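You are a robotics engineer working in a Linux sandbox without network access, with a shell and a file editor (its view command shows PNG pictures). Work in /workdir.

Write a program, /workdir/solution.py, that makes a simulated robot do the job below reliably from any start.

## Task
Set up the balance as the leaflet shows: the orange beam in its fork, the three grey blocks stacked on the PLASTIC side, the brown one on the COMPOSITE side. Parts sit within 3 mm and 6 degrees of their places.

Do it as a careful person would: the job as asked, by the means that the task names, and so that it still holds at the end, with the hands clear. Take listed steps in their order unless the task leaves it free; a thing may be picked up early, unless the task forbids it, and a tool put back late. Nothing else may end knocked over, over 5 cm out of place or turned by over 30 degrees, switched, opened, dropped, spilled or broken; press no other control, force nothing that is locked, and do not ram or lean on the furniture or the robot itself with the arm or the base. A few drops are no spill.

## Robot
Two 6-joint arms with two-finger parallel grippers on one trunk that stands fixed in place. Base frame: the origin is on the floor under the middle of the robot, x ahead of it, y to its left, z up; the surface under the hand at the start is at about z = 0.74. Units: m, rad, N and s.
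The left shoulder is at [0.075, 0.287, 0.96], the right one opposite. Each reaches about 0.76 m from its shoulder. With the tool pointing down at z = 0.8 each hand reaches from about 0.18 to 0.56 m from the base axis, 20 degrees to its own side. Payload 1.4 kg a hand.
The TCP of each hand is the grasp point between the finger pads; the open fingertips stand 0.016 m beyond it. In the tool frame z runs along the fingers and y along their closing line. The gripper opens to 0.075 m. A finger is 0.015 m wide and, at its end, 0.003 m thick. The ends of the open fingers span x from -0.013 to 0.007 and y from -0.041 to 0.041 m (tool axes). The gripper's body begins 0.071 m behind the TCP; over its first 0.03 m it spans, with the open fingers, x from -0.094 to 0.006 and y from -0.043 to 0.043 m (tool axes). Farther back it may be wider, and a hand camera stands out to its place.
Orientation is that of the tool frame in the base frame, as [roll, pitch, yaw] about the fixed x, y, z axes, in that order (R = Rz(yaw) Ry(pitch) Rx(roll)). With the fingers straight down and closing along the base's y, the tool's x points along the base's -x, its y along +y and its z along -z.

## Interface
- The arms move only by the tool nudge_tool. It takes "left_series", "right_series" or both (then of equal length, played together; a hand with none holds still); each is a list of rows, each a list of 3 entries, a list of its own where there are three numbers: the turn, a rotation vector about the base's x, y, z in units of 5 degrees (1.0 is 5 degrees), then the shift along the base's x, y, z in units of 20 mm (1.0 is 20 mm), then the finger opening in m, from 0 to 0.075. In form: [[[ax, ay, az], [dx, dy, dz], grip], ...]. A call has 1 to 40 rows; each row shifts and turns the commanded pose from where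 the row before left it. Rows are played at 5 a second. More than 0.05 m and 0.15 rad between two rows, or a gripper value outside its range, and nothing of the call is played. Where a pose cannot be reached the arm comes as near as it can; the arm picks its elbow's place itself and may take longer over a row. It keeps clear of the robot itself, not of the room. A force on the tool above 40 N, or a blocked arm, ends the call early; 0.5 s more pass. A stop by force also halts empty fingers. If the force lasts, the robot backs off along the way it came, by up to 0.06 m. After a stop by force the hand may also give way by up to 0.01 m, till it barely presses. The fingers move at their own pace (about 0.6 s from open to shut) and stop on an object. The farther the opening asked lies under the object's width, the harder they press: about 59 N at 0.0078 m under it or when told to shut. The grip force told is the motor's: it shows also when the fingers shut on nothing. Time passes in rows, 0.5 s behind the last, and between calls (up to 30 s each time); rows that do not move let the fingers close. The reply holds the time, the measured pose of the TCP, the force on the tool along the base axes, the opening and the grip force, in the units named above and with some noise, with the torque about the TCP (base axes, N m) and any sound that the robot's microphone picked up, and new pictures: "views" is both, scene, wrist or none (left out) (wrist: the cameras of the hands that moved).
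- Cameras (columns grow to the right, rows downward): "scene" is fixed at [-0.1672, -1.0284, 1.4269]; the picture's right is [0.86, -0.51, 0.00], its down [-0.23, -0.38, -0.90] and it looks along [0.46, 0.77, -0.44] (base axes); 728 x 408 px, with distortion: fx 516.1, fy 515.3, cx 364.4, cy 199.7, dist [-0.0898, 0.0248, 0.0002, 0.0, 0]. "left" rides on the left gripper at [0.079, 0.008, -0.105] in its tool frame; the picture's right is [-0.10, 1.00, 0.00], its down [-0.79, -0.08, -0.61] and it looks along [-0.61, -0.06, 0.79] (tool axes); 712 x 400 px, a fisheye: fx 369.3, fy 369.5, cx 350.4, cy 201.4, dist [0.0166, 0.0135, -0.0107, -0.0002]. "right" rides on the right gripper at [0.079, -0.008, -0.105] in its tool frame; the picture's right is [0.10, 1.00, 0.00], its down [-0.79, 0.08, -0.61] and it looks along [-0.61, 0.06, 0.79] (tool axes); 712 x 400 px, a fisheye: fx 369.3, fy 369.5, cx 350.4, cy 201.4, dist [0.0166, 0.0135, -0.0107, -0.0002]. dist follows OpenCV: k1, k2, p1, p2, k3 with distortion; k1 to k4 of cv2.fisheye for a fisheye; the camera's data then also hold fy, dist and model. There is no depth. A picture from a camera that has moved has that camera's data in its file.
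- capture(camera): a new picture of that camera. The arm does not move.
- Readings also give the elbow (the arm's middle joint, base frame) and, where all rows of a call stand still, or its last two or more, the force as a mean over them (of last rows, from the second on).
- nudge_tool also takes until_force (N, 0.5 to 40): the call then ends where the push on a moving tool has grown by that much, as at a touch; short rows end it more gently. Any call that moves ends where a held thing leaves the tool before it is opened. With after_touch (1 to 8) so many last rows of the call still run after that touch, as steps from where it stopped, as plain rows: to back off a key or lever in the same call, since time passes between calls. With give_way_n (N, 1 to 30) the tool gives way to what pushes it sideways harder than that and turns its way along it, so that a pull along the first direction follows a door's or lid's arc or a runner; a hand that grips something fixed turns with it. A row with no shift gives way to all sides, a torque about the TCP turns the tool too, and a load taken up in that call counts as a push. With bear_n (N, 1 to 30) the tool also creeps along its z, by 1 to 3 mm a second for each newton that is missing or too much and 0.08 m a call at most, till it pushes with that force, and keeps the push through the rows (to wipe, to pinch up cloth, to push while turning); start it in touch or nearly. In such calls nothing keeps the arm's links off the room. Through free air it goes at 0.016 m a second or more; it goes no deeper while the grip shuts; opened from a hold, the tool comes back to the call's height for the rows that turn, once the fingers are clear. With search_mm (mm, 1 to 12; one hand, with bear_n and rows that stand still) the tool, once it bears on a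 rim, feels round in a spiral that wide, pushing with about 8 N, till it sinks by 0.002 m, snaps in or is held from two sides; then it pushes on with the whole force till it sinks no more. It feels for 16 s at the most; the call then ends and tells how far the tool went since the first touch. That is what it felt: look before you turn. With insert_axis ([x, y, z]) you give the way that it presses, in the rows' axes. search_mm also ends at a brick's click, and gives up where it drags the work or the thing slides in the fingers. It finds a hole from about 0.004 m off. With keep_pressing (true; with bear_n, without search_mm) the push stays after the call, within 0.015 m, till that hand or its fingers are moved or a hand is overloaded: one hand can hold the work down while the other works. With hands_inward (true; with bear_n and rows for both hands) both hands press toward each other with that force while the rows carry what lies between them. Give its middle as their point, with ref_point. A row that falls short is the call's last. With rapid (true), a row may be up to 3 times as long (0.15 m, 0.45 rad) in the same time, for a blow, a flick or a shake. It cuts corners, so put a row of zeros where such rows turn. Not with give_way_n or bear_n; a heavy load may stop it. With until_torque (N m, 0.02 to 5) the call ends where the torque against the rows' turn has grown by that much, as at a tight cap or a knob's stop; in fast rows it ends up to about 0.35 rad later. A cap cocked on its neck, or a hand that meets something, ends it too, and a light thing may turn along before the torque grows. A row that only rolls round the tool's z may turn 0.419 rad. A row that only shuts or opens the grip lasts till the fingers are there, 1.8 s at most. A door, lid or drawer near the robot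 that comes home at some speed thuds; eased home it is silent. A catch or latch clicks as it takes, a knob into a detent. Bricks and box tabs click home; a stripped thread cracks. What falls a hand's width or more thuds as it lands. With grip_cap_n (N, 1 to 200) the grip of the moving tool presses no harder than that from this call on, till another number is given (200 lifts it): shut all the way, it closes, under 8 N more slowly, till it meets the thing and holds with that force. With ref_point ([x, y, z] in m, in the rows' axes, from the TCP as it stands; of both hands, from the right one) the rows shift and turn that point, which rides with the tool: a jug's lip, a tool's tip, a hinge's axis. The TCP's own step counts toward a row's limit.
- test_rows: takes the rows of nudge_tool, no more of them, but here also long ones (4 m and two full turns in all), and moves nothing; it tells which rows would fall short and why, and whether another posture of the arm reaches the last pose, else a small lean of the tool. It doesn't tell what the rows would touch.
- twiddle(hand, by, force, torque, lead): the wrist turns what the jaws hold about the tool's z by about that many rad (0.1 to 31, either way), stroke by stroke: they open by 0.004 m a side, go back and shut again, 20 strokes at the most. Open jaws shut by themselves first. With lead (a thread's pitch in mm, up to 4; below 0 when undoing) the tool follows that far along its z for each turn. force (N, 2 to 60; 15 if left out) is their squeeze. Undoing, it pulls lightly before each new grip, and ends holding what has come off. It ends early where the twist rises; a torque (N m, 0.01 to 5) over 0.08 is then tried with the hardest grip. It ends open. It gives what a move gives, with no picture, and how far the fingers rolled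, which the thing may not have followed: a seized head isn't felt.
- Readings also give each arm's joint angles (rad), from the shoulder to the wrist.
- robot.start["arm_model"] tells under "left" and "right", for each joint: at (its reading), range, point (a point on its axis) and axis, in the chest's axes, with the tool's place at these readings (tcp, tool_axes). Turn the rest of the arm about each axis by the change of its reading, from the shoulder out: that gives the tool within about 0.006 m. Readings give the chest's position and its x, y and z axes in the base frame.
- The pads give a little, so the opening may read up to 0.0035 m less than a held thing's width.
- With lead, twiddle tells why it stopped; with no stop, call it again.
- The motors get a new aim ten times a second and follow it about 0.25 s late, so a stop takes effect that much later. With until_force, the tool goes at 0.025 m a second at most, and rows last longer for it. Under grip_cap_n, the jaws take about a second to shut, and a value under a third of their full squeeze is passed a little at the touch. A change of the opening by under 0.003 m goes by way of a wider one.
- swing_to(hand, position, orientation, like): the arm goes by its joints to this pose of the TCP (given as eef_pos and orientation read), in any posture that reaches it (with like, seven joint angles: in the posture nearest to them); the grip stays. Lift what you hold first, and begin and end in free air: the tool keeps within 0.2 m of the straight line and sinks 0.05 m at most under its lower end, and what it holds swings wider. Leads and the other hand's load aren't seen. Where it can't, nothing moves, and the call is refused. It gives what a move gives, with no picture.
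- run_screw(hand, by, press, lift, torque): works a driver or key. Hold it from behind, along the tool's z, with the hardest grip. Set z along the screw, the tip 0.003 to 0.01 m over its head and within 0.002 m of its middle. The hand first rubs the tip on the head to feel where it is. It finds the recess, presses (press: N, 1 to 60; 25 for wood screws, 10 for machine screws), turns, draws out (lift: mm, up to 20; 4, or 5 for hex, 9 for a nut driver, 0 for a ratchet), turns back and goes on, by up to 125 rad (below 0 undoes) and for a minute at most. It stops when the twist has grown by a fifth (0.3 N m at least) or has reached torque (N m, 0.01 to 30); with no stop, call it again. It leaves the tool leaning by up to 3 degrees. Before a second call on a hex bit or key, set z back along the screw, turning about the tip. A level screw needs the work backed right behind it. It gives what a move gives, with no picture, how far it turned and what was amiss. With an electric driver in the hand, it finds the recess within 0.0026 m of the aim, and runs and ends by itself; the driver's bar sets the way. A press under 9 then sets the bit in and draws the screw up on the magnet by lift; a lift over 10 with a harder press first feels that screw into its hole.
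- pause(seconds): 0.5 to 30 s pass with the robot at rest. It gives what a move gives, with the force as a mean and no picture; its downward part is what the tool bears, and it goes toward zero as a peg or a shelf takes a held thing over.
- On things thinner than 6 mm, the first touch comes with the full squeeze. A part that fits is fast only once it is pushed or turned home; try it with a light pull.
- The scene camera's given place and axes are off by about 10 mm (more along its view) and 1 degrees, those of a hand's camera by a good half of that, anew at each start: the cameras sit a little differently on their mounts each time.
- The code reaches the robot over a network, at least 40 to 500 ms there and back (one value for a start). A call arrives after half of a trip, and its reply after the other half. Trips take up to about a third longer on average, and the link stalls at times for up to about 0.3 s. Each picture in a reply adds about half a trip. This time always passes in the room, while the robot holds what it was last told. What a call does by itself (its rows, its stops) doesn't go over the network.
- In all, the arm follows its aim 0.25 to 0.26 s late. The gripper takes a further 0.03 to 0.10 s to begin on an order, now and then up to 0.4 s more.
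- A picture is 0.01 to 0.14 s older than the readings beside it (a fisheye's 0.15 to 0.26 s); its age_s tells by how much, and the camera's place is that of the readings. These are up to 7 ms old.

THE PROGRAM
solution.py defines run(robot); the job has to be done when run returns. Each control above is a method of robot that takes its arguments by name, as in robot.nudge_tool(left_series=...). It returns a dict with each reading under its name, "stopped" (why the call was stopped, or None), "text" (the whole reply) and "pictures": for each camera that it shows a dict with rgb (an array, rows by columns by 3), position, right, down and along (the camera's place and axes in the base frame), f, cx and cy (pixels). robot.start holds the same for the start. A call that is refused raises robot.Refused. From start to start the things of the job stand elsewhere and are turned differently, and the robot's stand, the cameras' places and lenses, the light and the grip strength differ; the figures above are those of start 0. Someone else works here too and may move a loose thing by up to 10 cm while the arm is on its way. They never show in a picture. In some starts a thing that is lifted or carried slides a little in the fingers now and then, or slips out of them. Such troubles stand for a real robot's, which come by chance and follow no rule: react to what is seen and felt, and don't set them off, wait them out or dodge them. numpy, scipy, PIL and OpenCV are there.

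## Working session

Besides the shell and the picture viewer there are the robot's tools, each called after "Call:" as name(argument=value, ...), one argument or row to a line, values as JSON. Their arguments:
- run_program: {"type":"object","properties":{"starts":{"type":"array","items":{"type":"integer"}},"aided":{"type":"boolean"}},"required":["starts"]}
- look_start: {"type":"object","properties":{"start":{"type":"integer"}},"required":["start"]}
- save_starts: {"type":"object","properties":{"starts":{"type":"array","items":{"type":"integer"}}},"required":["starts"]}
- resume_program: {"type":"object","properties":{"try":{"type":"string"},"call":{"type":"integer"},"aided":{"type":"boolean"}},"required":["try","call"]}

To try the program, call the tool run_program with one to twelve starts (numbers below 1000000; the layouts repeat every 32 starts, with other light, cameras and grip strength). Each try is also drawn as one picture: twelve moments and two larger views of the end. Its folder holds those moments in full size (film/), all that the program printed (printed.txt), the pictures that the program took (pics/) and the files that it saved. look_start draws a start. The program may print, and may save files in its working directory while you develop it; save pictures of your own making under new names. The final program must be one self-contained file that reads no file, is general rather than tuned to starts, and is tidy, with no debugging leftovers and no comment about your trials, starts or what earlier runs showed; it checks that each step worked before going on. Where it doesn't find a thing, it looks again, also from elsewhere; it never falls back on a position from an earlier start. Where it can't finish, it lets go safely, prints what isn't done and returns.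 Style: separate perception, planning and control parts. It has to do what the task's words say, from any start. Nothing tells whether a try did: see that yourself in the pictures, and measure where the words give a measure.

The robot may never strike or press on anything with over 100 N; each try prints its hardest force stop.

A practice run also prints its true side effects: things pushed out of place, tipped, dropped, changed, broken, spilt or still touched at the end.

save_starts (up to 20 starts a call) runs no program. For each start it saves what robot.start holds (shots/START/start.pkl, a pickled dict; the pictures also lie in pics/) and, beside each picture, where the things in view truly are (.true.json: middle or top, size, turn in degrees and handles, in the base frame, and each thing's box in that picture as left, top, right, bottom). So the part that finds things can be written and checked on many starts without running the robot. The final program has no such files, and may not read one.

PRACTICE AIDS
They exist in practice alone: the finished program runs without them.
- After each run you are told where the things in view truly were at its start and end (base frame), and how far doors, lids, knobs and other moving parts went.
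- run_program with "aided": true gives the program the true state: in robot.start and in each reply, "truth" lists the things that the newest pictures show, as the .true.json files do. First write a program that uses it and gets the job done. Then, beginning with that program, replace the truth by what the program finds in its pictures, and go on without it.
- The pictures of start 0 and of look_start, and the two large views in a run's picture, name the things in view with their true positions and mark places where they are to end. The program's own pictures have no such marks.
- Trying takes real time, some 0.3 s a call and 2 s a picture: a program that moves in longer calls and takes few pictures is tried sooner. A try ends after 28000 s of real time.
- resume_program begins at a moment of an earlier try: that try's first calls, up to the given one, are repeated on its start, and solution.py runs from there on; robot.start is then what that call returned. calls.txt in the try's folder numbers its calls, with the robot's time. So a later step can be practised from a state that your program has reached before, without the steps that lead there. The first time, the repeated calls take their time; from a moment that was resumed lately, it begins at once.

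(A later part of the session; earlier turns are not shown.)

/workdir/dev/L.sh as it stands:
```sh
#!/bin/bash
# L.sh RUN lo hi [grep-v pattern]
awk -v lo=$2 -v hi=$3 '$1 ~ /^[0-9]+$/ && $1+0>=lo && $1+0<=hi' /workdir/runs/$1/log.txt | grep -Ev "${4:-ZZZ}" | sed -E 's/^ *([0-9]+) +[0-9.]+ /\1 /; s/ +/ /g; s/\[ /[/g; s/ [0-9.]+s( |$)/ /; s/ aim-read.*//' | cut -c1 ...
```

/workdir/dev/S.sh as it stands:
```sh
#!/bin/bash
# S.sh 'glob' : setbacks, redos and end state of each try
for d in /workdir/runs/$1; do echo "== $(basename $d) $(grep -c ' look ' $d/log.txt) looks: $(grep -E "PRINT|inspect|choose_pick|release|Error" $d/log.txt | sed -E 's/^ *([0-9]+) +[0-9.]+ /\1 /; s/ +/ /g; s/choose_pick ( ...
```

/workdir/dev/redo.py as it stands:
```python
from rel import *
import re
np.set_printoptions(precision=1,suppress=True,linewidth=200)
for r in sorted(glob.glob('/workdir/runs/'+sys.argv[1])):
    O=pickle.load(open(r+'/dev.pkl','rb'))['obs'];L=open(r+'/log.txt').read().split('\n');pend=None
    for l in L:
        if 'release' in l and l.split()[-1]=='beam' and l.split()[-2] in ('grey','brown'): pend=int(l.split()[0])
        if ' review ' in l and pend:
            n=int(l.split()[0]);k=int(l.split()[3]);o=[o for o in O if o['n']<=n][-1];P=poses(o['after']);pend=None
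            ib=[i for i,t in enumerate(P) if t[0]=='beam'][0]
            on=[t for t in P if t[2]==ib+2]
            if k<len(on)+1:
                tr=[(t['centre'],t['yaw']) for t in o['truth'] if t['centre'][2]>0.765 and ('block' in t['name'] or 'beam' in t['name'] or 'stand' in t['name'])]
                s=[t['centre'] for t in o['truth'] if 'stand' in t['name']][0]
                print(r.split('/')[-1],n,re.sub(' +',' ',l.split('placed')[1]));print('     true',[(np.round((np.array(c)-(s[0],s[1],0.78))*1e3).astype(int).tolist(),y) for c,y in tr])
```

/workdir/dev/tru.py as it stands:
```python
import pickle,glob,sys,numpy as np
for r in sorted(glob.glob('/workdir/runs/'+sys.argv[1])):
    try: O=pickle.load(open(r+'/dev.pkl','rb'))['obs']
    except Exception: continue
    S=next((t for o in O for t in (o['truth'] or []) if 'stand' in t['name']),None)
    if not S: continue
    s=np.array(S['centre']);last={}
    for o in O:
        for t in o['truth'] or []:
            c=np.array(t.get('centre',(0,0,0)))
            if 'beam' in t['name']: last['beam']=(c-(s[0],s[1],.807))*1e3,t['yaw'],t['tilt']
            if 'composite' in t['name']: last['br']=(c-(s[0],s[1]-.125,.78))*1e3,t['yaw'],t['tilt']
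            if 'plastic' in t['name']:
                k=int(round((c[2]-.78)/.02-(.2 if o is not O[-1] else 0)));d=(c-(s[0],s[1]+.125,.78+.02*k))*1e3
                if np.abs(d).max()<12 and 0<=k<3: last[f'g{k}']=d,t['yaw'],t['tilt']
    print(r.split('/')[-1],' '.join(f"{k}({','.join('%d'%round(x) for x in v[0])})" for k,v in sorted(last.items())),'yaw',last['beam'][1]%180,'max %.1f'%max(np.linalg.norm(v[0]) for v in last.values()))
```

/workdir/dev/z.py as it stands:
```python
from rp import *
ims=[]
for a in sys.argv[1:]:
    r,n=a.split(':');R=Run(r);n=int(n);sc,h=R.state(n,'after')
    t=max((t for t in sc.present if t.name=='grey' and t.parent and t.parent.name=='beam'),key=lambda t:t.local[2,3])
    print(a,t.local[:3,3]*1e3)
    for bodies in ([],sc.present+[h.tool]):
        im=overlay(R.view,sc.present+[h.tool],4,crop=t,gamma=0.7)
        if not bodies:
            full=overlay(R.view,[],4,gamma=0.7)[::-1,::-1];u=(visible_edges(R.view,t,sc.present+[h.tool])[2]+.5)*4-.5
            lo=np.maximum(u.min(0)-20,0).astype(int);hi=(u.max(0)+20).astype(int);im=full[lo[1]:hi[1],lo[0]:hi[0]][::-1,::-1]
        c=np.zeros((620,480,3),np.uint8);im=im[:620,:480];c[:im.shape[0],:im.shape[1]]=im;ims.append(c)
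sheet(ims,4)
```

Call:
run_program(
  starts=[160,162,163,164,165,167,168,169,170,171,179,180],
  aided=true,
)

```text
start 160: the program ran to its end; ended at 457 s after 192 calls; force stops 0; side effects: none; picture: runs/026_start160/film.png
truly, at the start (base frame, m): orange beam middle [0.529, 0.431, 0.781], turned -164.0 degrees; plastic block middle [0.392, 0.015, 0.75], turned 25.0 degrees; plastic block middle [0.405, -0.225, 0.75], turned -157.0 degrees; plastic block middle [0.386, 0.178, 0.75], turned -74.0 degrees; composite block middle [0.431, -0.35, 0.75], turned 138.0 degrees; balance stand middle [0.527, 0.14, 0.796], turned -90.0 degrees; balance leaflet middle [0.646, -0.245, 0.873], turned -90.0 degrees
truly, at the end (base frame, m): orange beam middle [0.527, 0.14, 0.807], turned 90.0 degrees; plastic block middle [0.527, 0.265, 0.8], turned 90.0 degrees; plastic block middle [0.527, 0.265, 0.82], turned -90.0 degrees; plastic block middle [0.528, 0.265, 0.78], turned -90.0 degrees; composite block middle [0.526, 0.015, 0.78], turned -91.0 degrees; vice jaw middle [0.132, -0.63, 0.95], slid to -0.0 (shut 0.0, open 0.08); balance stand middle [0.527, 0.14, 0.796], turned -90.0 degrees; balance leaflet middle [0.646, -0.245, 0.873], turned -90.0 degrees
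truly, parts that move: vice jaw slides from 0 (shut) to 80 (open) mm: -0 at the start, -0 to -0 on the way, -0 at the end; vice screw bar turns from 0 (shut) to 200 (open) degrees: -0 at the start, -0 to -0 on the way, -0 at the end
calls 192 time 457.4 placed 5

start 162: the program ran to its end; ended at 501 s after 218 calls; force stops 0; side effects: none; picture: runs/026_start162/film.png
truly, at the start (base frame, m): orange beam middle [0.641, 0.389, 0.781], turned 127.0 degrees; plastic block middle [0.439, -0.108, 0.75], turned 102.0 degrees; plastic block middle [0.495, -0.351, 0.75], turned 34.0 degrees; plastic block middle [0.44, 0.038, 0.75], turned -117.0 degrees; composite block middle [0.45, -0.211, 0.75], turned -88.0 degrees; balance stand middle [0.577, -0.01, 0.796], turned -90.0 degrees; balance leaflet middle [0.696, -0.395, 0.873], turned -90.0 degrees
truly, at the end (base frame, m): orange beam middle [0.577, -0.01, 0.807], turned 90.0 degrees; plastic block middle [0.575, 0.116, 0.799], turned 90.0 degrees; plastic block middle [0.577, 0.115, 0.819], turned 90.0 degrees; plastic block middle [0.577, 0.115, 0.779], turned -90.0 degrees; composite block middle [0.576, -0.135, 0.781], turned -90.0 degrees; balance leaflet middle [0.696, -0.395, 0.873], turned -90.0 degrees
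truly, parts that move: vice jaw slides from 0 (shut) to 80 (open) mm: -0 at the start, -0 to -0 on the way, -0 at the end; vice screw bar turns from 0 (shut) to 200 (open) degrees: -0 at the start, -0 to -0 on the way, -0 at the end
Setback: the grey is no longer where it was.
Setback: the left arm was stopped (stopped in row 8 (left hand): the held thing left the tool; the commanded pose is now the measured one).
calls 218 time 501.2 placed 5

start 163: the program ran to its end; ended at 386 s after 180 calls; force stops 0; side effects: none; picture: runs/026_start163/film.png
truly, at the start (base frame, m): orange beam middle [0.475, 0.303, 0.781], turned -47.0 degrees; plastic block middle [0.426, -0.354, 0.75], turned 169.0 degrees; plastic block middle [0.327, -0.203, 0.75], turned 133.0 degrees; plastic block middle [0.314, 0.025, 0.75], turned -107.0 degrees; composite block middle [0.373, -0.553, 0.75], turned 81.0 degrees; balance stand middle [0.477, -0.06, 0.796], turned -90.0 degrees; balance leaflet middle [0.596, -0.445, 0.873], turned -90.0 degrees
truly, at the end (base frame, m): orange beam middle [0.477, -0.061, 0.807], turned -90.0 degrees; plastic block middle [0.477, 0.064, 0.799], turned 90.0 degrees; plastic block middle [0.478, 0.064, 0.779], turned 90.0 degrees; plastic block middle [0.478, 0.064, 0.819], turned -91.0 degrees; composite block middle [0.476, -0.185, 0.781], turned 90.0 degrees; balance leaflet middle [0.596, -0.445, 0.873], turned -90.0 degrees
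truly, parts that move: vice jaw slides from 0 (shut) to 80 (open) mm: -0 at the start, -0 to -0 on the way, -0 at the end
calls 180 time 386.0 placed 5

start 164: the program ran to its end; ended at 554 s after 269 calls; force stops 0; side effects: none; picture: runs/026_start164/film.png
truly, at the start (base frame, m): orange beam middle [0.528, 0.308, 0.781], turned -129.0 degrees; plastic block middle [0.405, -0.239, 0.75], turned -25.0 degrees; plastic block middle [0.391, -0.462, 0.75], turned -80.0 degrees; plastic block middle [0.373, -0.008, 0.75], turned -148.0 degrees; composite block middle [0.429, -0.34, 0.75], turned 90.0 degrees; balance leaflet middle [0.646, -0.445, 0.873], turned -90.0 degrees; balance stand middle [0.527, -0.06, 0.796], turned -90.0 degrees
truly, at the end (base frame, m): orange beam middle [0.527, -0.06, 0.807], turned 90.0 degrees; plastic block middle [0.527, 0.065, 0.799], turned -90.0 degrees; plastic block middle [0.526, 0.065, 0.819], turned -90.0 degrees; plastic block middle [0.527, 0.066, 0.78], turned -90.0 degrees; composite block middle [0.527, -0.185, 0.78], turned 90.0 degrees; balance leaflet middle [0.646, -0.445, 0.873], turned -90.0 degrees
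Setback: the beam is no longer where it was.
Setback: there is no free way for the left hand.
calls 269 time 553.5 placed 5

start 165: the program ran to its end; ended at 979 s after 483 calls; force stops 0; side effects: none; picture: runs/026_start165/film.png
truly, at the start (base frame, m): orange beam middle [0.543, 0.328, 0.781], turned 179.0 degrees; plastic block middle [0.33, -0.175, 0.75], turned 2.0 degrees; plastic block middle [0.386, -0.512, 0.75], turned 162.0 degrees; plastic block middle [0.32, -0.06, 0.75], turned -178.0 degrees; composite block middle [0.427, -0.301, 0.75], turned 14.0 degrees; balance stand middle [0.477, -0.06, 0.796], turned -90.0 degrees; balance leaflet middle [0.596, -0.445, 0.873], turned -90.0 degrees
truly, at the end (base frame, m): orange beam middle [0.477, -0.06, 0.807], turned 90.0 degrees; plastic block middle [0.477, 0.065, 0.799], turned 90.0 degrees; plastic block middle [0.477, 0.065, 0.819], turned -90.0 degrees; plastic block middle [0.477, 0.065, 0.779], turned -90.0 degrees; composite block middle [0.478, -0.185, 0.781], turned 90.0 degrees; balance leaflet middle [0.596, -0.445, 0.873], turned -90.0 degrees
Setback: the right arm was stopped (stopped in row 8 (right hand): the held thing left the tool; the commanded pose is now the measured one).
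Setback: the brown is no longer where it was.
calls 483 time 979.0 placed 5

start 167: the program ran to its end; ended at 664 s after 286 calls; force stops 0; side effects: none; picture: runs/026_start167/film.png
truly, at the start (base frame, m): orange beam middle [0.41, 0.374, 0.781], turned -75.0 degrees; plastic block middle [0.418, -0.447, 0.75], turned 92.0 degrees; plastic block middle [0.417, -0.25, 0.75], turned -23.0 degrees; plastic block middle [0.317, 0.001, 0.75], turned -82.0 degrees; composite block middle [0.342, -0.132, 0.75], turned 94.0 degrees; balance stand middle [0.477, 0.04, 0.796], turned -90.0 degrees; balance leaflet middle [0.596, -0.345, 0.873], turned -90.0 degrees
truly, at the end (base frame, m): orange beam middle [0.477, 0.04, 0.807], turned -90.0 degrees; plastic block middle [0.477, 0.164, 0.82], turned -90.0 degrees; plastic block middle [0.476, 0.164, 0.8], turned -89.0 degrees; plastic block middle [0.477, 0.165, 0.78], turned -90.0 degrees; composite block middle [0.476, -0.085, 0.78], turned 90.0 degrees; balance leaflet middle [0.596, -0.345, 0.873], turned -90.0 degrees; vice jaw middle [0.082, -0.73, 0.95], slid to -0.0 (shut 0.0, open 0.08); vice screw bar middle [0.008, -0.73, 0.926], turned to -0.0 degrees (shut 0.0, open 200.0)
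truly, parts that move: vice jaw slides from 0 (shut) to 80 (open) mm: -0 at the start, -0 to -0 on the way, -0 at the end; vice screw bar turns from 0 (shut) to 200 (open) degrees: -0 at the start, -0 to -0 on the way, -0 at the end
calls 286 time 664.0 placed 5

start 168: the program ran to its end; ended at 493 s after 199 calls; force stops 0; side effects: none; picture: runs/026_start168/film.png
truly, at the start (base frame, m): orange beam middle [0.34, 0.248, 0.781], turned 88.0 degrees; plastic block middle [0.332, -0.147, 0.75], turned -33.0 degrees; plastic block middle [0.371, -0.388, 0.75], turned -16.0 degrees; plastic block middle [0.332, 0.024, 0.75], turned -40.0 degrees; composite block middle [0.369, -0.274, 0.75], turned -46.0 degrees; balance stand middle [0.477, 0.04, 0.796], turned -90.0 degrees; balance leaflet middle [0.596, -0.345, 0.873], turned -90.0 degrees
truly, at the end (base frame, m): orange beam middle [0.477, 0.04, 0.807], turned 90.0 degrees; plastic block middle [0.477, 0.165, 0.8], turned 90.0 degrees; plastic block middle [0.477, 0.165, 0.82], turned 90.0 degrees; plastic block middle [0.478, 0.166, 0.78], turned 90.0 degrees; composite block middle [0.477, -0.084, 0.78], turned -90.0 degrees; balance leaflet middle [0.596, -0.345, 0.873], turned -90.0 degrees; vice jaw middle [0.082, -0.73, 0.95], slid to -0.0 (shut 0.0, open 0.08); vice screw bar middle [0.008, -0.73, 0.926], turned to -0.0 degrees (shut 0.0, open 200.0)
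truly, parts that move: vice jaw slides from 0 (shut) to 80 (open) mm: -0 at the start, -0 to -0 on the way, -0 at the end; vice screw bar turns from 0 (shut) to 200 (open) degrees: -0 at the start, -0 to -0 on the way, -0 at the end
Setback: the brown is no longer where it was.
calls 199 time 492.9 placed 5

start 169: the program ran to its end; ended at 376 s after 185 calls; force stops 0; side effects: none; picture: runs/026_start169/film.png
truly, at the start (base frame, m): orange beam middle [0.465, 0.462, 0.781], turned 117.0 degrees; plastic block middle [0.383, -0.057, 0.75], turned 80.0 degrees; plastic block middle [0.36, -0.264, 0.75], turned -166.0 degrees; plastic block middle [0.396, 0.037, 0.75], turned -59.0 degrees; composite block middle [0.468, -0.261, 0.75], turned 130.0 degrees; vice jaw middle [0.132, -0.68, 0.95], slid to -0.0 (shut 0.0, open 0.08); balance stand middle [0.527, 0.09, 0.796], turned -90.0 degrees; vice screw bar middle [0.058, -0.68, 0.926], turned to -0.0 degrees (shut 0.0, open 200.0); balance leaflet middle [0.646, -0.295, 0.873], turned -90.0 degrees
truly, at the end (base frame, m): orange beam middle [0.527, 0.09, 0.807], turned 90.0 degrees; plastic block middle [0.526, 0.215, 0.8], turned 90.0 degrees; plastic block middle [0.528, 0.215, 0.82], turned -90.0 degrees; plastic block middle [0.527, 0.215, 0.78], turned -90.0 degrees; composite block middle [0.526, -0.035, 0.78], turned 90.0 degrees; vice jaw middle [0.132, -0.68, 0.95], slid to -0.0 (shut 0.0, open 0.08); vice screw bar middle [0.058, -0.68, 0.926], turned to -0.0 degrees (shut 0.0, open 200.0); balance leaflet middle [0.646, -0.295, 0.873], turned -90.0 degrees
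truly, parts that move: vice jaw slides from 0 (shut) to 80 (open) mm: -0 at the start, -0 to -0 on the way, -0 at the end; vice screw bar turns from 0 (shut) to 200 (open) degrees: -0 at the start, -0 to -0 on the way, -0 at the end
calls 185 time 375.8 placed 5

start 170: the program ran to its end; ended at 625 s after 280 calls; force stops 0; side effects: none; picture: runs/026_start170/film.png
truly, at the start (base frame, m): orange beam middle [0.543, 0.471, 0.781], turned -67.0 degrees; plastic block middle [0.501, -0.166, 0.75], turned 126.0 degrees; plastic block middle [0.53, -0.275, 0.75], turned -131.0 degrees; plastic block middle [0.492, 0.134, 0.75], turned 80.0 degrees; composite block middle [0.499, 0.012, 0.75], turned -64.0 degrees; vice jaw middle [0.232, -0.68, 0.95], slid to -0.0 (shut 0.0, open 0.08); vice screw bar middle [0.158, -0.68, 0.926], turned to -0.0 degrees (shut 0.0, open 200.0); balance stand middle [0.627, 0.09, 0.796], turned -90.0 degrees
truly, at the end (base frame, m): orange beam middle [0.627, 0.09, 0.807], turned -90.0 degrees; plastic block middle [0.626, 0.215, 0.8], turned 89.0 degrees; plastic block middle [0.626, 0.215, 0.82], turned -90.0 degrees; plastic block middle [0.627, 0.215, 0.78], turned 90.0 degrees; composite block middle [0.626, -0.035, 0.78], turned -90.0 degrees; vice jaw middle [0.232, -0.68, 0.95], slid to -0.0 (shut 0.0, open 0.08); vice screw bar middle [0.158, -0.68, 0.926], turned to -0.0 degrees (shut 0.0, open 200.0)
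truly, parts that move: vice jaw slides from 0 (shut) to 80 (open) mm: -0 at the start, -0 to -0 on the way, -0 at the end; vice screw bar turns from 0 (shut) to 200 (open) degrees: -0 at the start, -0 to -0 on the way, -0 at the end
calls 280 time 624.7 placed 5

start 171: the program ran to its end; ended at 454 s after 200 calls; force stops 0; side effects: none; picture: runs/026_start171/film.png
truly, at the start (base frame, m): orange beam middle [0.556, 0.371, 0.781], turned -147.0 degrees; plastic block middle [0.388, -0.099, 0.75], turned -96.0 degrees; plastic block middle [0.482, -0.38, 0.75], turned -29.0 degrees; plastic block middle [0.41, 0.167, 0.75], turned 173.0 degrees; composite block middle [0.414, -0.253, 0.75], turned 112.0 degrees; balance stand middle [0.527, 0.04, 0.796], turned -90.0 degrees; balance leaflet middle [0.646, -0.345, 0.873], turned -90.0 degrees
truly, at the end (base frame, m): orange beam middle [0.527, 0.04, 0.807], turned 90.0 degrees; plastic block middle [0.526, 0.165, 0.799], turned -90.0 degrees; plastic block middle [0.527, 0.166, 0.819], turned 90.0 degrees; plastic block middle [0.526, 0.165, 0.779], turned -90.0 degrees; composite block middle [0.526, -0.085, 0.781], turned 90.0 degrees; vice jaw middle [0.132, -0.73, 0.95], slid to -0.0 (shut 0.0, open 0.08); balance leaflet middle [0.646, -0.345, 0.873], turned -90.0 degrees; vice screw bar middle [0.058, -0.73, 0.926], turned to -0.0 degrees (shut 0.0, open 200.0)
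truly, parts that move: vice jaw slides from 0 (shut) to 80 (open) mm: -0 at the start, -0 to -0 on the way, -0 at the end; vice screw bar turns from 0 (shut) to 200 (open) degrees: -0 at the start, -0 to -0 on the way, -0 at the end
calls 200 time 453.7 placed 5

start 179: the program ran to its end; ended at 502 s after 242 calls; force stops 0; side effects: none; picture: runs/026_start179/film.png
truly, at the start (base frame, m): orange beam middle [0.61, 0.408, 0.781], turned 143.0 degrees; plastic block middle [0.49, -0.103, 0.75], turned 46.0 degrees; plastic block middle [0.549, -0.368, 0.75], turned 141.0 degrees; plastic block middle [0.511, 0.016, 0.75], turned -32.0 degrees; composite block middle [0.5, -0.246, 0.75], turned 57.0 degrees; vice jaw middle [0.232, -0.73, 0.95], slid to -0.0 (shut 0.0, open 0.08); vice screw bar middle [0.158, -0.73, 0.926], turned to -0.0 degrees (shut 0.0, open 200.0); balance stand middle [0.627, 0.04, 0.796], turned -90.0 degrees
truly, at the end (base frame, m): orange beam middle [0.627, 0.04, 0.807], turned 90.0 degrees; plastic block middle [0.627, 0.165, 0.8], turned 90.0 degrees; plastic block middle [0.627, 0.165, 0.82], turned 90.0 degrees; plastic block middle [0.628, 0.165, 0.78], turned 90.0 degrees; composite block middle [0.626, -0.085, 0.78], turned 90.0 degrees; vice jaw middle [0.232, -0.73, 0.95], slid to -0.0 (shut 0.0, open 0.08)
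truly, parts that move: vice jaw slides from 0 (shut) to 80 (open) mm: -0 at the start, -0 to -0 on the way, -0 at the end; vice screw bar turns from 0 (shut) to 200 (open) degrees: -0 at the start, -0 to -0 on the way, -0 at the end
Setback: the grey would not go to its place.
calls 242 time 502.2 placed 5

start 180: the program ran to its end; ended at 624 s after 254 calls; force stops 0; side effects: none; picture: runs/026_start180/film.png
truly, at the start (base frame, m): orange beam middle [0.723, 0.278, 0.781], turned 89.0 degrees; plastic block middle [0.499, -0.352, 0.75], turned -81.0 degrees; plastic block middle [0.51, -0.549, 0.75], turned -96.0 degrees; plastic block middle [0.482, -0.107, 0.75], turned -131.0 degrees; composite block middle [0.555, -0.438, 0.75], turned 76.0 degrees; vice jaw middle [0.232, -0.83, 0.95], slid to -0.0 (shut 0.0, open 0.08); vice screw bar middle [0.157, -0.83, 0.926], turned to -0.0 degrees (shut 0.0, open 200.0); balance stand middle [0.627, -0.06, 0.796], turned -90.0 degrees
truly, at the end (base frame, m): orange beam middle [0.627, -0.06, 0.807], turned 90.0 degrees; plastic block middle [0.628, 0.064, 0.801], turned -90.0 degrees; plastic block middle [0.628, 0.064, 0.821], turned -90.0 degrees; plastic block middle [0.627, 0.066, 0.781], turned -90.0 degrees; composite block middle [0.626, -0.185, 0.779], turned 90.0 degrees
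truly, parts that move: vice jaw slides from 0 (shut) to 80 (open) mm: -0 at the start, -0 to -0 on the way, -0 at the end; vice screw bar turns from 0 (shut) to 200 (open) degrees: -0 at the start, -0 to -0 on the way, -0 at the end
Setback: the grey is no longer where it was.
calls 254 time 624.0 placed 5
```

```bash
cd /workdir; export OMP_NUM_THREADS=1; dev/S.sh '026*'; cd dev; python tru.py '026*'; python redo.py '026*'
```

```text
== 026_start160 73 looks:  18l0be+ 49?be 52r2br_ 73l0br+ 101?br 104l0gr+ 133?gr 136l0gr+ 157?gr 160l0gr+ 188?gr
== 026_start162 82 looks:  18l3be+ 42?be 45r0br+ 70?br 73l0gr+ 100?gr 103l0gr 108 ! grey is no longer where it was. 110l0gr 119 ! left SLIP 122l0gr+ 150?gr 153r0gr_ 175l0gr+ 214?gr
== 026_start163 65 looks:  18l1be+ 47?be 50r0br+ 79?br 82r0gr+ 110?gr 113r0gr+ 144?gr 147l9gr+ 176?gr
== 026_start164 97 looks:  18l0be 23 ! beam is no longer where it was. 25l11be 35 !re is no free way for the left hand.+ 64?be 67r0br+ 94?br 97r0br+ 124?br 127l0gr+ 154?gr 157r0gr+ 186?gr 189r11gr+ 233?gr 236l0gr+ 265?gr
== 026_start165 178 looks:  18l1be+ 51?be 54r0br_ 74r0br+ 108?br 111r0br+ 164?br 167r0br 178 ! right SLIP 181?be 187r0br 190 ! brown is no longer where it was. 192?be 207r0br_ 231?be 234r0be+ 258?be 261r0br+ 294?br 297l0gr+ 332?gr 335l0gr+ 362?gr 365r0gr+ 402?gr 405l0gr+ 441?gr 444l0gr+ 479?gr
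== 026_start167 105 looks:  18l0be+ 42?be 45r2br_ 66l0br+ 96?br 99l2gr_ 120l0gr+ 150?gr 153r0gr_ 176l0gr+ 205?gr 208r0gr_ 234l0gr+ 282?gr
== 026_start168 76 looks:  18l0be+ 43?be 46r0br 52 ! brown is no longer where it was. 54r0br+ 78?br 81l0gr+ 111?gr 114l0gr+ 139?gr 142r0gr_ 165l0gr+ 195?gr
== 026_start169 68 looks:  18l3be+ 43?be 46r0br+ 72?br 75l0gr+ 110?gr 113l0gr+ 140?gr 143l1gr+ 181?gr
== 026_start170 103 looks:  18l4be_ 38l3be+ 64?be 67l3be+ 90?be 93r1br+ 122?br 125l0gr+ 156?gr 159r0gr_ 179l0gr+ 217?gr 220r0gr_ 240l0gr+ 276?gr
== 026_start171 73 looks:  18l1be+ 50?be 53r0br+ 79?br 82l0gr+ 115?gr 118l0gr+ 142?gr 145r2gr_ 166l0gr+ 196?gr
== 026_start179 86 looks:  18l3be+ 47?be 50r0br+ 75?br 78l0gr 102 ! grey would not go to its place.+ 126?gr 129l0gr+ 164?gr 167r0gr_ 188l0gr+ 238?gr
== 026_start180 91 looks:  18l10be+ 61?be 64r0br+ 89?br 92l0gr+ 118?gr 121r0gr_ 142?be 145l0gr 151 ! grey is no longer where it was. 157l0gr+ 192?gr 195r0gr_ 215?br 218l1gr+ 250?gr
026_start160 beam(0,0,0) br(-1,0,0) g0(1,0,0) g1(0,0,0) g2(0,0,0) yaw 90.0 max 1.0
026_start162 beam(0,0,0) br(-1,0,1) g0(0,0,-1) g1(-2,1,-1) g2(0,0,-1) yaw 90.0 max 2.4
026_start163 beam(0,-1,0) br(-1,0,1) g0(1,-1,-1) g1(0,-1,-1) g2(1,-1,-1) yaw 90.0 max 1.7
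026_start164 beam(0,0,0) br(0,0,0) g0(0,1,0) g1(0,0,-1) g2(-1,0,-1) yaw 90.0 max 1.4
026_start165 beam(0,0,0) br(1,0,1) g0(0,0,-1) g1(0,0,-1) g2(0,0,-1) yaw 90.0 max 1.4
026_start167 beam(0,0,0) br(-1,0,0) g0(0,0,0) g1(-1,-1,0) g2(0,-1,0) yaw 90.0 max 1.4
026_start168 beam(0,0,0) br(0,1,0) g0(1,1,0) g1(0,0,0) g2(0,0,0) yaw 90.0 max 1.4
026_start169 beam(0,0,0) br(-1,0,0) g0(0,0,0) g1(-1,0,0) g2(1,0,0) yaw 90.0 max 1.0
026_start170 beam(0,0,0) br(-1,0,0) g0(0,0,0) g1(-1,0,0) g2(-1,0,0) yaw 90.0 max 1.0
026_start171 beam(0,0,0) br(-1,0,1) g0(-1,0,-1) g1(-1,0,-1) g2(0,1,-1) yaw 90.0 max 1.4
026_start179 beam(0,0,0) br(-1,0,0) g0(1,0,0) g1(0,0,0) g2(0,0,0) yaw 90.0 max 1.0
026_start180 beam(0,0,0) br(-1,0,-1) g0(0,1,1) g1(1,-1,1) g2(1,-1,1) yaw 90.0 max 1.7
026_start164 97  be[ 0.4 -0.5 0.1 0.3 3.8 -0.2] br[-1.3 1.9 0. -0. -0.1 -0.2] 0.8s
     true [([0, 2, 28], 90.0), ([-1, -121, -8], 90.0), ([0, 0, 16], -90.0)]
026_start164 236  be[-0. 0.6 -0.1 -0.1 0.3 -0.1] br[-1.1 -1.3 -0.4 0. 0. -1.1] gr[-0.8 0.7 0.1 -0. 0.1 0.3] gr[-0.5 -0. 0. -0. 0. -0.1] gr[ 1.4 0.9 -0. 0.2 -0. 0. ] 0.5s
     true [([0, 0, 27], 90.0), ([0, 125, 20], -90.0), ([1, 126, 40], -90.0), ([0, 125, 0], -90.0), ([0, -125, 0], 90.0), ([0, 0, 16], -90.0)]
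026_start165 111  be[-0.1 0.3 0. 0. 3.8 0.3] br[-1.1 2. 0. -0. -0. -0.1] 0.9s
     true [([0, 2, 28], 90.0), ([0, -121, -8], 90.0), ([0, 0, 16], -90.0)]
026_start165 167  be[ 0.3 0.6 0.1 0.1 3.8 -1.1] br[-4.9 2.1 0. 0. 0. -0.1] 0.8s
     true [([1, 2, 28], 89.0), ([-1, -122, -5], 88.0), ([0, 0, 16], -90.0)]
026_start165 405  be[ 0.6 -0.1 0.4 0.6 0.2 0.5] br[-0.2 1.2 0.2 -0. -0. 0.3] gr[-0.7 0.6 -0.2 0.1 -0. -0. ] gr[-1.3 0.3 -0. 0. -0. -0.1] gr[-1.9 -0.3 0. -0. -0.2 -0.2] 0.6s
     true [([0, 0, 27], 90.0), ([0, 125, 19], 90.0), ([-1, 125, 39], -89.0), ([0, 125, -1], -90.0), ([1, -125, 1], 90.0), ([0, 0, 16], -90.0)]
026_start165 444  be[-0.3 0.2 -0. 0. -0.2 -0. ] br[-0.1 1.2 0.2 0. 0. 0.3] gr[-0.7 0.6 -0.2 0.1 -0. -0. ] gr[-0.8 0.2 -0.1 0. -0.1 -0.2] gr[ 1.4 -0.5 -0.1 -0. -0.1 0.4] 0.8s
     true [([0, 0, 27], 90.0), ([0, 125, 20], 90.0), ([1, 125, 40], -90.0), ([0, 125, 0], -90.0), ([1, -125, 0], 90.0), ([0, 0, 16], -90.0)]
```

```bash
cd /workdir/dev; export OMP_NUM_THREADS=1; sed -i "s/t.name=='grey' and t.parent and/t.name==os.environ.get('N','grey') and t.parent and/" z.py; ./L.sh 026_start165 100 111; ./L.sh 026_start165 140 167;  N=brown python z.py 026_start164:94 026_start164:97 026_start165:111 026_start165:167
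```

```text
100 move [2.5 -0.1 0.8 -0.1 -0.4 -0.1]
101 look r [0.2 0.4 0.3 -0. 0. -0.1] st:0.98/445 be:0.99/234 br:0.93/76 | beam [0. 0.1 0.2 0.4 3.9 0.6] load [-0.3 0.5 0.6 -0.1 -0.3 -0.6] inhand [-0.7 -0.3 0.8 -1.1 -0.2 -0. ]
102 move [2. 0.7 0.2 0.1 -0.3 0.1]
103 look r [-0.1 -0.2 0. 0. -0. 0. ] st:0.98/445 be:0.99/233 br:0.93/76 | beam [0.1 0.1 0.3 0.6 3.9 0.4] load [-0.5 0.6 0.5 0.1 0. -0.4] inhand [-0.7 -0.4 0.8 -1.2 -0.2 0. ]
104 move [0.9 0.1 1. 0.1 -0.4 0. ]
105 look r [0.2 0. 0.3 -0. 0. -0. ] st:0.98/448 be:0.98/235 br:0.96/77 | beam [0.1 0. 0.2 0.2 3.9 0.3] load [-1.1 0.4 0.9 0.1 -0.3 -0.3] inhand [-0.7 -0.4 0.9 -1.3 -0.2 0.1]
105 release right brown beam 
106 let_go 70.0 
107 move [2.2 -0.8 0.1 0.1 0.4 0.2]
108 look r [-0.4 -0. -0.2 -0. -0.2 0. ] st:0.96/467 be:0.98/336 br:0.95/118 | beam [0.1 -0.1 0.3 -0.2 3.8 0.3]
108 inspect brown
108 route [469.4 -159. 826.5] [469.4 -159. 826.5] [490.4 -160.8 932.1] -> [490.4 -160.8 932.1] 
108 route [469.4 -159. 826.5] [469.4 -159. 826.5] [490.4 -160.8 932.1] -> [490.4 -160.8 932.1] 
111 look r [-0.6 -1. 0.2 0. 0.2 0.4] st:0.91/381 gr:0.97/61 be:0.98/361 br:0.89/81 | beam [-0.1 0.3 0. 0. 3.8 0.3]
111 review 1 placed be[-0.1 0.3 0. 0. 3.8 0.3] br[-1.1 2. 0. -0. -0. -0.1] 
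111 fetch the brown block on the COMPOSITE tray
111 choose_pick right brown at [518.9 -148.5 772.1] grasp 0 turned 0 
111 route [488.9 -160.2 931. ] [488.9 -160.2 931. ] [471.7 -156.2 878.7] -> [471.7 -156.2 828.7] 
140 look r [-0.2 -0.3 -0. 0.2 -0.1 0.1] st:0.96/445 be:0.98/258 br:0.91/93 | beam [0.4 -0.1 0.5 -0.8 4. 0.6] load [2.7 -0.9 7.7 4. 2.7 -1.2] inhand [1.3 -0.3 -0.8 0.3 -0.9 -0.2]
141 move [2.9 0.4 2.4 -0.1 -0.7 -0. ]
142 move [2.6 0.5 2.2 0. -0.6 0. ]
143 move [2.1 0.5 2.1 0. -0.6 0. ]
144 look r [-0.4 -0.3 0.1 0. -0.1 -0. ] st:0.97/446 be:0.98/262 br:0.90/93 | beam [0.3 0. 0.7 -1.7 4. 1.1] load [3.2 -0.8 7.9 3.8 2.8 -0.4] inhand [1.4 -0.3 -0.8 0.2 -0.9 -0.2]
145 move [2.5 0.5 2.2 0.1 -0.6 -0.1]
146 move [2.2 0.4 2. 0. -0.5 -0. ]
147 move [2.6 0.7 2.2 0.1 -0.2 -0. ]
148 look r [0.1 -0.1 0. 0. 0.1 -0. ] st:0.96/445 be:0.98/262 br:0.84/92 | beam [0.2 0.1 1. -3. 4.1 1.3] load [4. -0.3 7.6 3.9 2.9 -0.5] inhand [1.4 -0.4 -0.8 0.3 -1.2 -0.1]
148 align False [3.1 0.5 1.7 0. -1.6 -0.5] 
149 move [2.3 0.7 1.8 0.3 -0.6 0.3]
150 look r [0.4 0.1 -0. -0. -0.1 -0. ] st:0.96/449 be:0.93/229 br:1.00/66 | beam [0.3 0.6 1.5 -3.8 4.1 0.3] load [1.4 1.1 1.5 0. -1.4 0.4] inhand [1.1 -0.4 -1. 0.3 -1.3 0.3]
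151 move [1.3 1.1 1. 0. -0.5 0.3]
152 look r [-0.3 0. -0.2 -0. -0.1 0. ] st:0.96/447 be:0.96/228 br:1.00/66 | beam [0.2 1. 1.5 -3.8 4.1 -0. ] load [1.3 1.2 1.5 -0.2 -1.4 0.5] inhand [1. -0.5 -0.9 0.3 -1.2 0.5]
153 move [0.5 0.9 1.3 -0. -0.1 0.1]
154 look r [-0.3 0.3 0.1 -0.1 0. -0.1] st:0.97/448 be:0.94/228 br:0.99/68 | beam [0. 1.4 1.5 -4.3 4.1 -0.2] load [1.2 1.2 1.6 -0.3 -1.5 0.5] inhand [0.9 -0.5 -0.9 0.2 -1.1 0.6]
155 move [0.6 1.3 1.3 -0.2 -0.2 0.2]
156 look r [-0.2 0. -0.1 0. 0. 0. ] st:0.97/447 be:0.94/228 br:1.00/68 | beam [0. 1.4 1.5 -4.2 4.1 -0.2] load [1.1 1.2 1.7 -0.4 -1.5 0.5] inhand [0.9 -0.5 -0.8 0.2 -1.1 0.7]
157 move [0.8 1.2 1.3 -0.1 -0.2 0.2]
158 look r [-0. 0.1 -0.1 -0. -0. -0. ] st:0.97/447 be:0.94/229 br:0.99/67 | beam [0. 1.4 1.5 -4.1 4.1 -0.2] load [1. 1.3 1.6 -0.4 -1.5 0.5] inhand [0.7 -0.6 -0.8 0. -1.1 0.9]
159 move [0.7 1.3 1.5 -0.1 -0.2 0.3]
160 look r [-0. 0.1 0.1 -0. -0. -0. ] st:0.97/448 be:0.97/230 br:1.00/67 | beam [0.1 1.4 1.5 -4.1 4.2 -0.2] load [0.9 1.2 1.8 -0.4 -1.4 0.5] inhand [0.7 -0.6 -0.7 -0.1 -1.1 0.9]
160 release right brown beam 
161 let_go 69.8 
162 move [14.6 -4.4 3.1 0.7 2.8 0.6]
163 move [8.6 -1. 0.9 0.1 1.6 0.6]
164 look r [1.2 -0.6 0.6 -0. 0.2 0.1] st:0.96/464 be:0.98/315 br:0.73/118 | beam [0.4 -0. 0.5 -0. 3.8 -1.2]
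164 inspect brown
164 route [450.8 -164.8 816.4] [430.8 -165.9 816.4] [487.2 -161.2 932.7] -> [487.2 -161.2 932.7] 
164 route [450.8 -164.8 816.4] [430.8 -165.9 816.4] [487.2 -161.2 932.7] -> [487.2 -161.2 932.7] 
167 look r [-0.5 -0.8 0.1 0.1 0.2 0.3] st:0.91/380 gr:1.00/57 be:0.93/366 br:0.74/103 | beam [0.3 0.6 0.1 0.1 3.8 -1.1]
167 review 1 placed be[0.3 0.6 0.1 0.1 3.8 -1.1] br[-4.9 2.1 0. 0. 0. -0.1] 
167 fetch the brown block on the COMPOSITE tray
167 choose_pick right brown at [512.6 -149. 772.1] grasp 0 turned 0 
167 route [489.2 -161. 931. ] [489.2 -161. 931. ] [465.2 -155.7 878.7] -> [465.2 -155.7 828.7] 
026_start164:94 [124.8   -0.42 -58.24]
026_start164:97 [123.11  -1.33 -57.96]
026_start165:111 [123.    -1.14 -57.97]
026_start165:167 [122.85  -4.94 -57.97]
```

View /tmp/a.png

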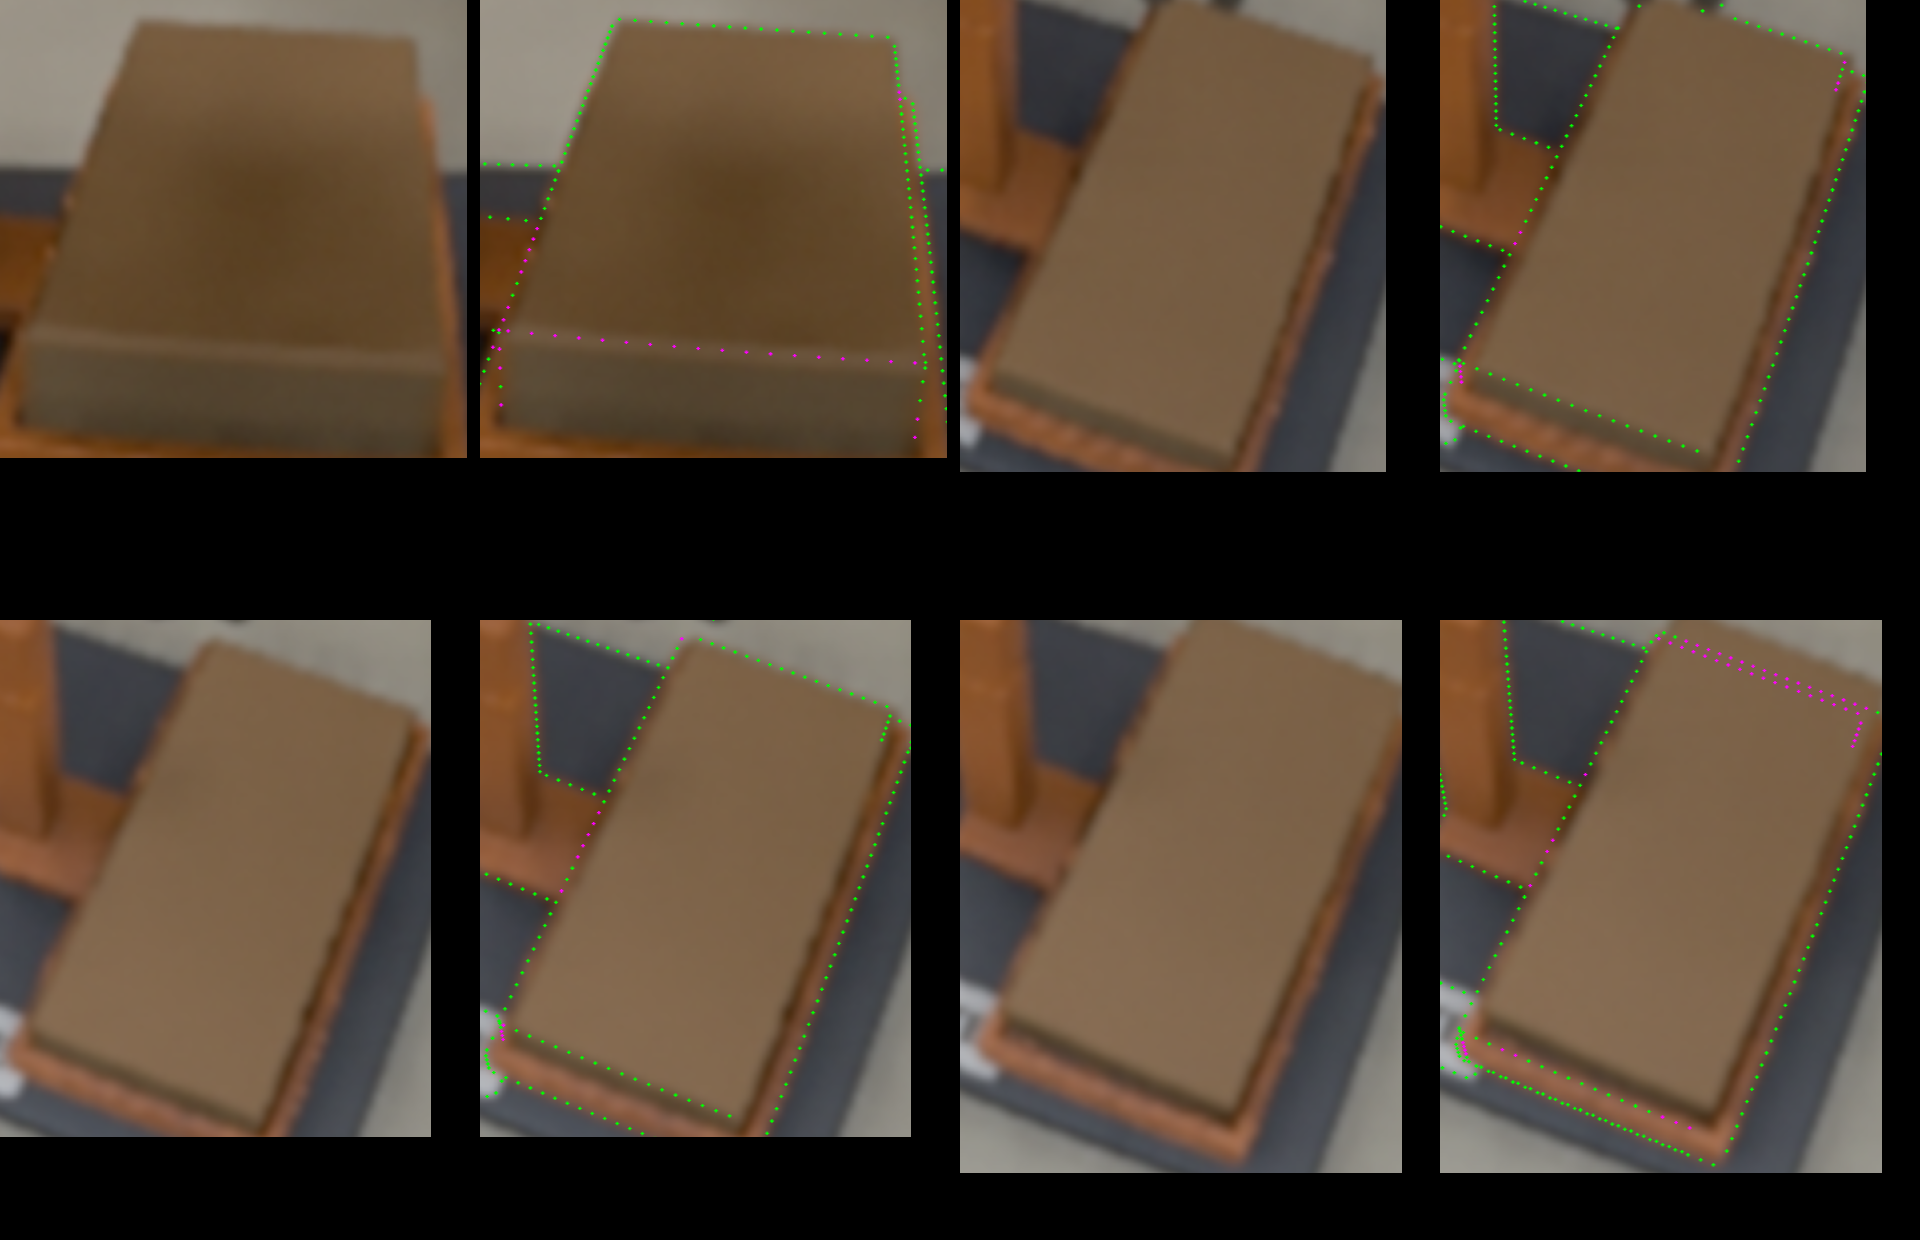

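```bash
cd /workdir/dev; export OMP_NUM_THREADS=1; ./L.sh 026_start165 120 140; echo; ./L.sh 026_start179 88 104; echo; ./L.sh 026_start164 31 42
```

```text
120 move [-2.1 1.4 0.2 -0.2 -0.2 0.1]
121 move [0.8 -1.4 0.4 0. 0.1 -0.2]
122 look r [0.4 -0.1 0.3 0. 0. 0.1] st:0.98/433 be:0.98/264 br:1.00/98 | beam [0. -0. 0.2 0.2 3.8 0.3]
123 move [0.7 -1.7 0.6 0. 0.1 0.2]
124 move [1. 0.2 0.2 0.3 0.5 -0. ]
125 look r [-0.4 -0.5 -0.1 -0. -0.1 -0. ] st:0.97/427 be:0.97/241 br:0.95/93 | beam [0. -0. 0.2 0. 3.8 0.3]
125 align True [0.9 0.4 0.7 0.1 0. -0.3] 
125 take right brown 
126 shut 44.3 
127 move [1.1 0. 1.6 -0.1 -0. -0.1]
128 look r [0.3 -0.1 0.3 0.1 0.1 0. ] st:0.98/422 be:0.99/274 br:0.96/90 | beam [-0.2 -0.2 0.2 -0.1 -0. -0.2] load [0.1 5.1 13.2 4.1 1.4 0.9] inhand [0.7 -0.3 -0.2 0.4 -1.7 -0. ]
128 deliver right the brown block on the COMPOSITE tray
128 route [485.9 -153.7 808.8] [406.4 -162.3 838.8] [405.9 -163.1 838.8] -> [485.7 -157.3 819.8] 
130 look r [0.3 0.8 -0.7 0.1 -0.2 -0. ] st:0.94/425 gr:1.00/80 be:1.00/270 gr:1.00/50 br:0.81/91 | beam [-0.1 -1.2 0.6 0. -0.2 -0.6] inhand [0.5 -0.3 -0.6 0.6 -1.2 0. ]
131 move [-3. 0.1 -2.2 -0.1 0.4 0.2]
132 move [1.1 0.1 1.4 0.1 -0.4 0.2]
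133 look r [-0.6 -0. 0.2 -0.1 0.1 0.1] st:0.98/411 be:0.99/286 br:1.00/87 | beam [-0.1 -0.1 0.2 -0.2 0. -0.1] load [-0.1 0.2 27.1 0.9 -0.1 0.1] inhand [0.8 -0.3 -0.9 1.1 -2. 0.1]
133 align True [-0.1 0.2 2.1 0.9 -0.1 0.1] 
133 put_in_tray right brown beam 
134 move [1. 0.5 0.9 0.1 -0.3 -0.2]
135 look r [0.1 0. 0. -0. 0. 0. ] st:0.98/424 be:0.98/277 br:0.91/90 | beam [-0.2 -0.2 0.2 -0. -0. -0.2] load [0.2 1.7 17.2 3.8 3.7 -0.3] inhand [1. -0.3 -0.8 0.7 -1.3 0. ]
136 move [0.5 -0.7 -0.2 -0.1 0.2 0.1]
137 look r [-0.1 -0.2 0. -0.1 0.1 -0. ] st:0.98/424 be:0.99/270 br:0.93/92 | beam [-0.2 -0.3 0.2 -0. -0.1 -0.2] load [-0.6 0.5 15.8 3.6 4.5 -0. ] inhand [1.1 -0.3 -0.9 0.4 -1. -0. ]
137 align True [0.7 -0.9 -0.1 -0.4 0. -0. ] 
138 move [-1.7 -0.3 0.1 -0.1 0.5 0.1]
139 move [2.6 -0. 2.1 0. -0.8 -0. ]
140 look r [-0.2 -0.3 -0. 0.2 -0.1 0.1] st:0.96/445 be:0.98/258 br:0.91/93 | beam [0.4 -0.1 0.5 -0.8 4. 0.6] load [2.7 -0.9 7.7 4. 2.7 -1.2] inhand [1.3 -0.3 -0.8 0.3 -0.9 -0.2]

88 shut 44.9 
89 move [-3.9 3.6 -4.4 -0.8 -0.2 0.6]
90 look l [0.5 -0.1 1.1 -0. 0. -0. ] st:0.99/296 gr:1.00/106 be:1.00/95 gr:0.87/132 | beam [0.2 1.9 0.3 -0.3 4. -1.3] inhand [9.4 -0.4 -5.5 -2. 0.6 -2.8]
90 deliver left grey block 1 on the PLASTIC tray
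90 route [510.8 61.4 794.3] [510.8 61.4 809.3] [457.3 181.6 843.3] -> [567.1 187.8 828.3] 
92 look l [-0.3 0.1 -0.4 0. -0.3 0.3] st:0.94/337 gr:0.98/105 be:0.99/173 br:1.00/98 | beam [0.5 0.4 0.8 0. 4.1 -0.5] inhand [9.7 -0.4 -5.6 -2.1 0.4 -2.6]
93 move [-2. -0.5 -0.1 0.3 -0. -0.3]
94 look l [-1.1 -0.8 -0.6 0.1 -0.1 -0.1] st:0.96/370 gr:1.00/107 be:1.00/247 br:0.88/34 | beam [0.1 0.2 0.3 0. 3.8 -0.2] load [-0.4 -1.3 27. 0.6 0.1 -0.5] inhand [9.6 -0.5 -6. -2.1 0.6 -2.5]
94 align True [-0.4 -1.3 2. 0.6 0.1 -0.5] 
94 put_in_tray left grey beam 
95 move [-0.9 0.3 0.6 0.2 -0.2 -0. ]
96 look l [0.1 -0.1 0. -0.1 0. -0.1] st:0.99/384 gr:0.99/107 be:1.00/237 br:0.89/36 | beam [0.2 0.2 0.2 0. 3.9 -0.2] load [-2.1 -1.1 16.5 -3.8 4.4 0.2] inhand [9.7 -0.3 -6.1 -2. 0.6 -2.5]
96 align True [-0.8 0.3 0.4 0.2 -0.1 0.2] 
97 move [-1.3 0.9 -1.9 0.3 0.5 0.4]
98 move [-0.3 0.6 -1.2 0.1 0.5 0. ]
99 move [0.1 0.4 0.1 -0.3 0.3 0. ]
100 look l [0.8 -0.2 0.5 0.1 0.1 0.1] st:0.98/374 gr:1.00/105 be:0.97/210 | beam [0.1 0.2 0.2 -0. 3.9 -0.6] load [0.1 0.7 5.3 -4.2 5.1 0.4] inhand [10.3 -0.3 -6.2 -1.9 0.4 -2.4]
101 move [1. -0.7 2.2 -0.5 -0.3 -0.1]
102 look l [-0.3 0.6 -0. -0.1 0. 0. ] st:0.98/358 gr:1.00/83 be:0.99/200 | beam [0. 0.3 0.2 -0. 3.8 -0.6] load [-0.5 0.3 3.2 -0.2 -0.3 0.5] inhand [10.1 -0.4 -6.3 -1.9 0.5 -2.4]
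102 PRINT Setback: the grey would not go to its place.
102 recover
104 move [-1.1 -0.3 0.9 -0. -0.2 -0. ]

31 move [-0.3 -0.1 0.6 0.1 -0.1 -0.1]
32 look l [-0.2 -0.4 -0. 0.1 0.1 -0. ] be:0.97/224 
32 align True [-0.7 -0.7 0.8 0.5 -0.1 -0.3] 
32 take left beam 
33 shut 9.7 
34 move [2.2 0.8 2.1 -0.1 0.1 0.1]
35 look l [0. -0. 0. -0. 0. -0.] be:1.00/179 inhand [-0.5 0. 1.2 0.4 -0.3 0. ]
35 deliver left the beam in its fork
35 route None 
35 PRINT Setback: there is no free way for the left hand.
35 recover
37 move [0.8 0.5 0.1 0.3 0.2 0.1]
38 look l [0. 0. -0. -0. -0. -0.] be:1.00/178 inhand [-0.5 0.1 1.1 0.3 -0.3 0. ]
38 deliver left the beam in its fork
38 route [418.5 309.2 893.7] [318.6 313.2 959.6] [449.4 2.3 959.6] -> [480.4 -22.9 879.6] 
41 look l [0.3 -2.5 2.1 -0.1 1.1 0.5] st:0.94/339 gr:0.98/186 br:1.00/74 be:0.99/176 inhand [-0.5 0. 1.2 0.1 -0.4 0. ]
42 move [0.6 3.9 4. 1. -0.2 0. ]
```

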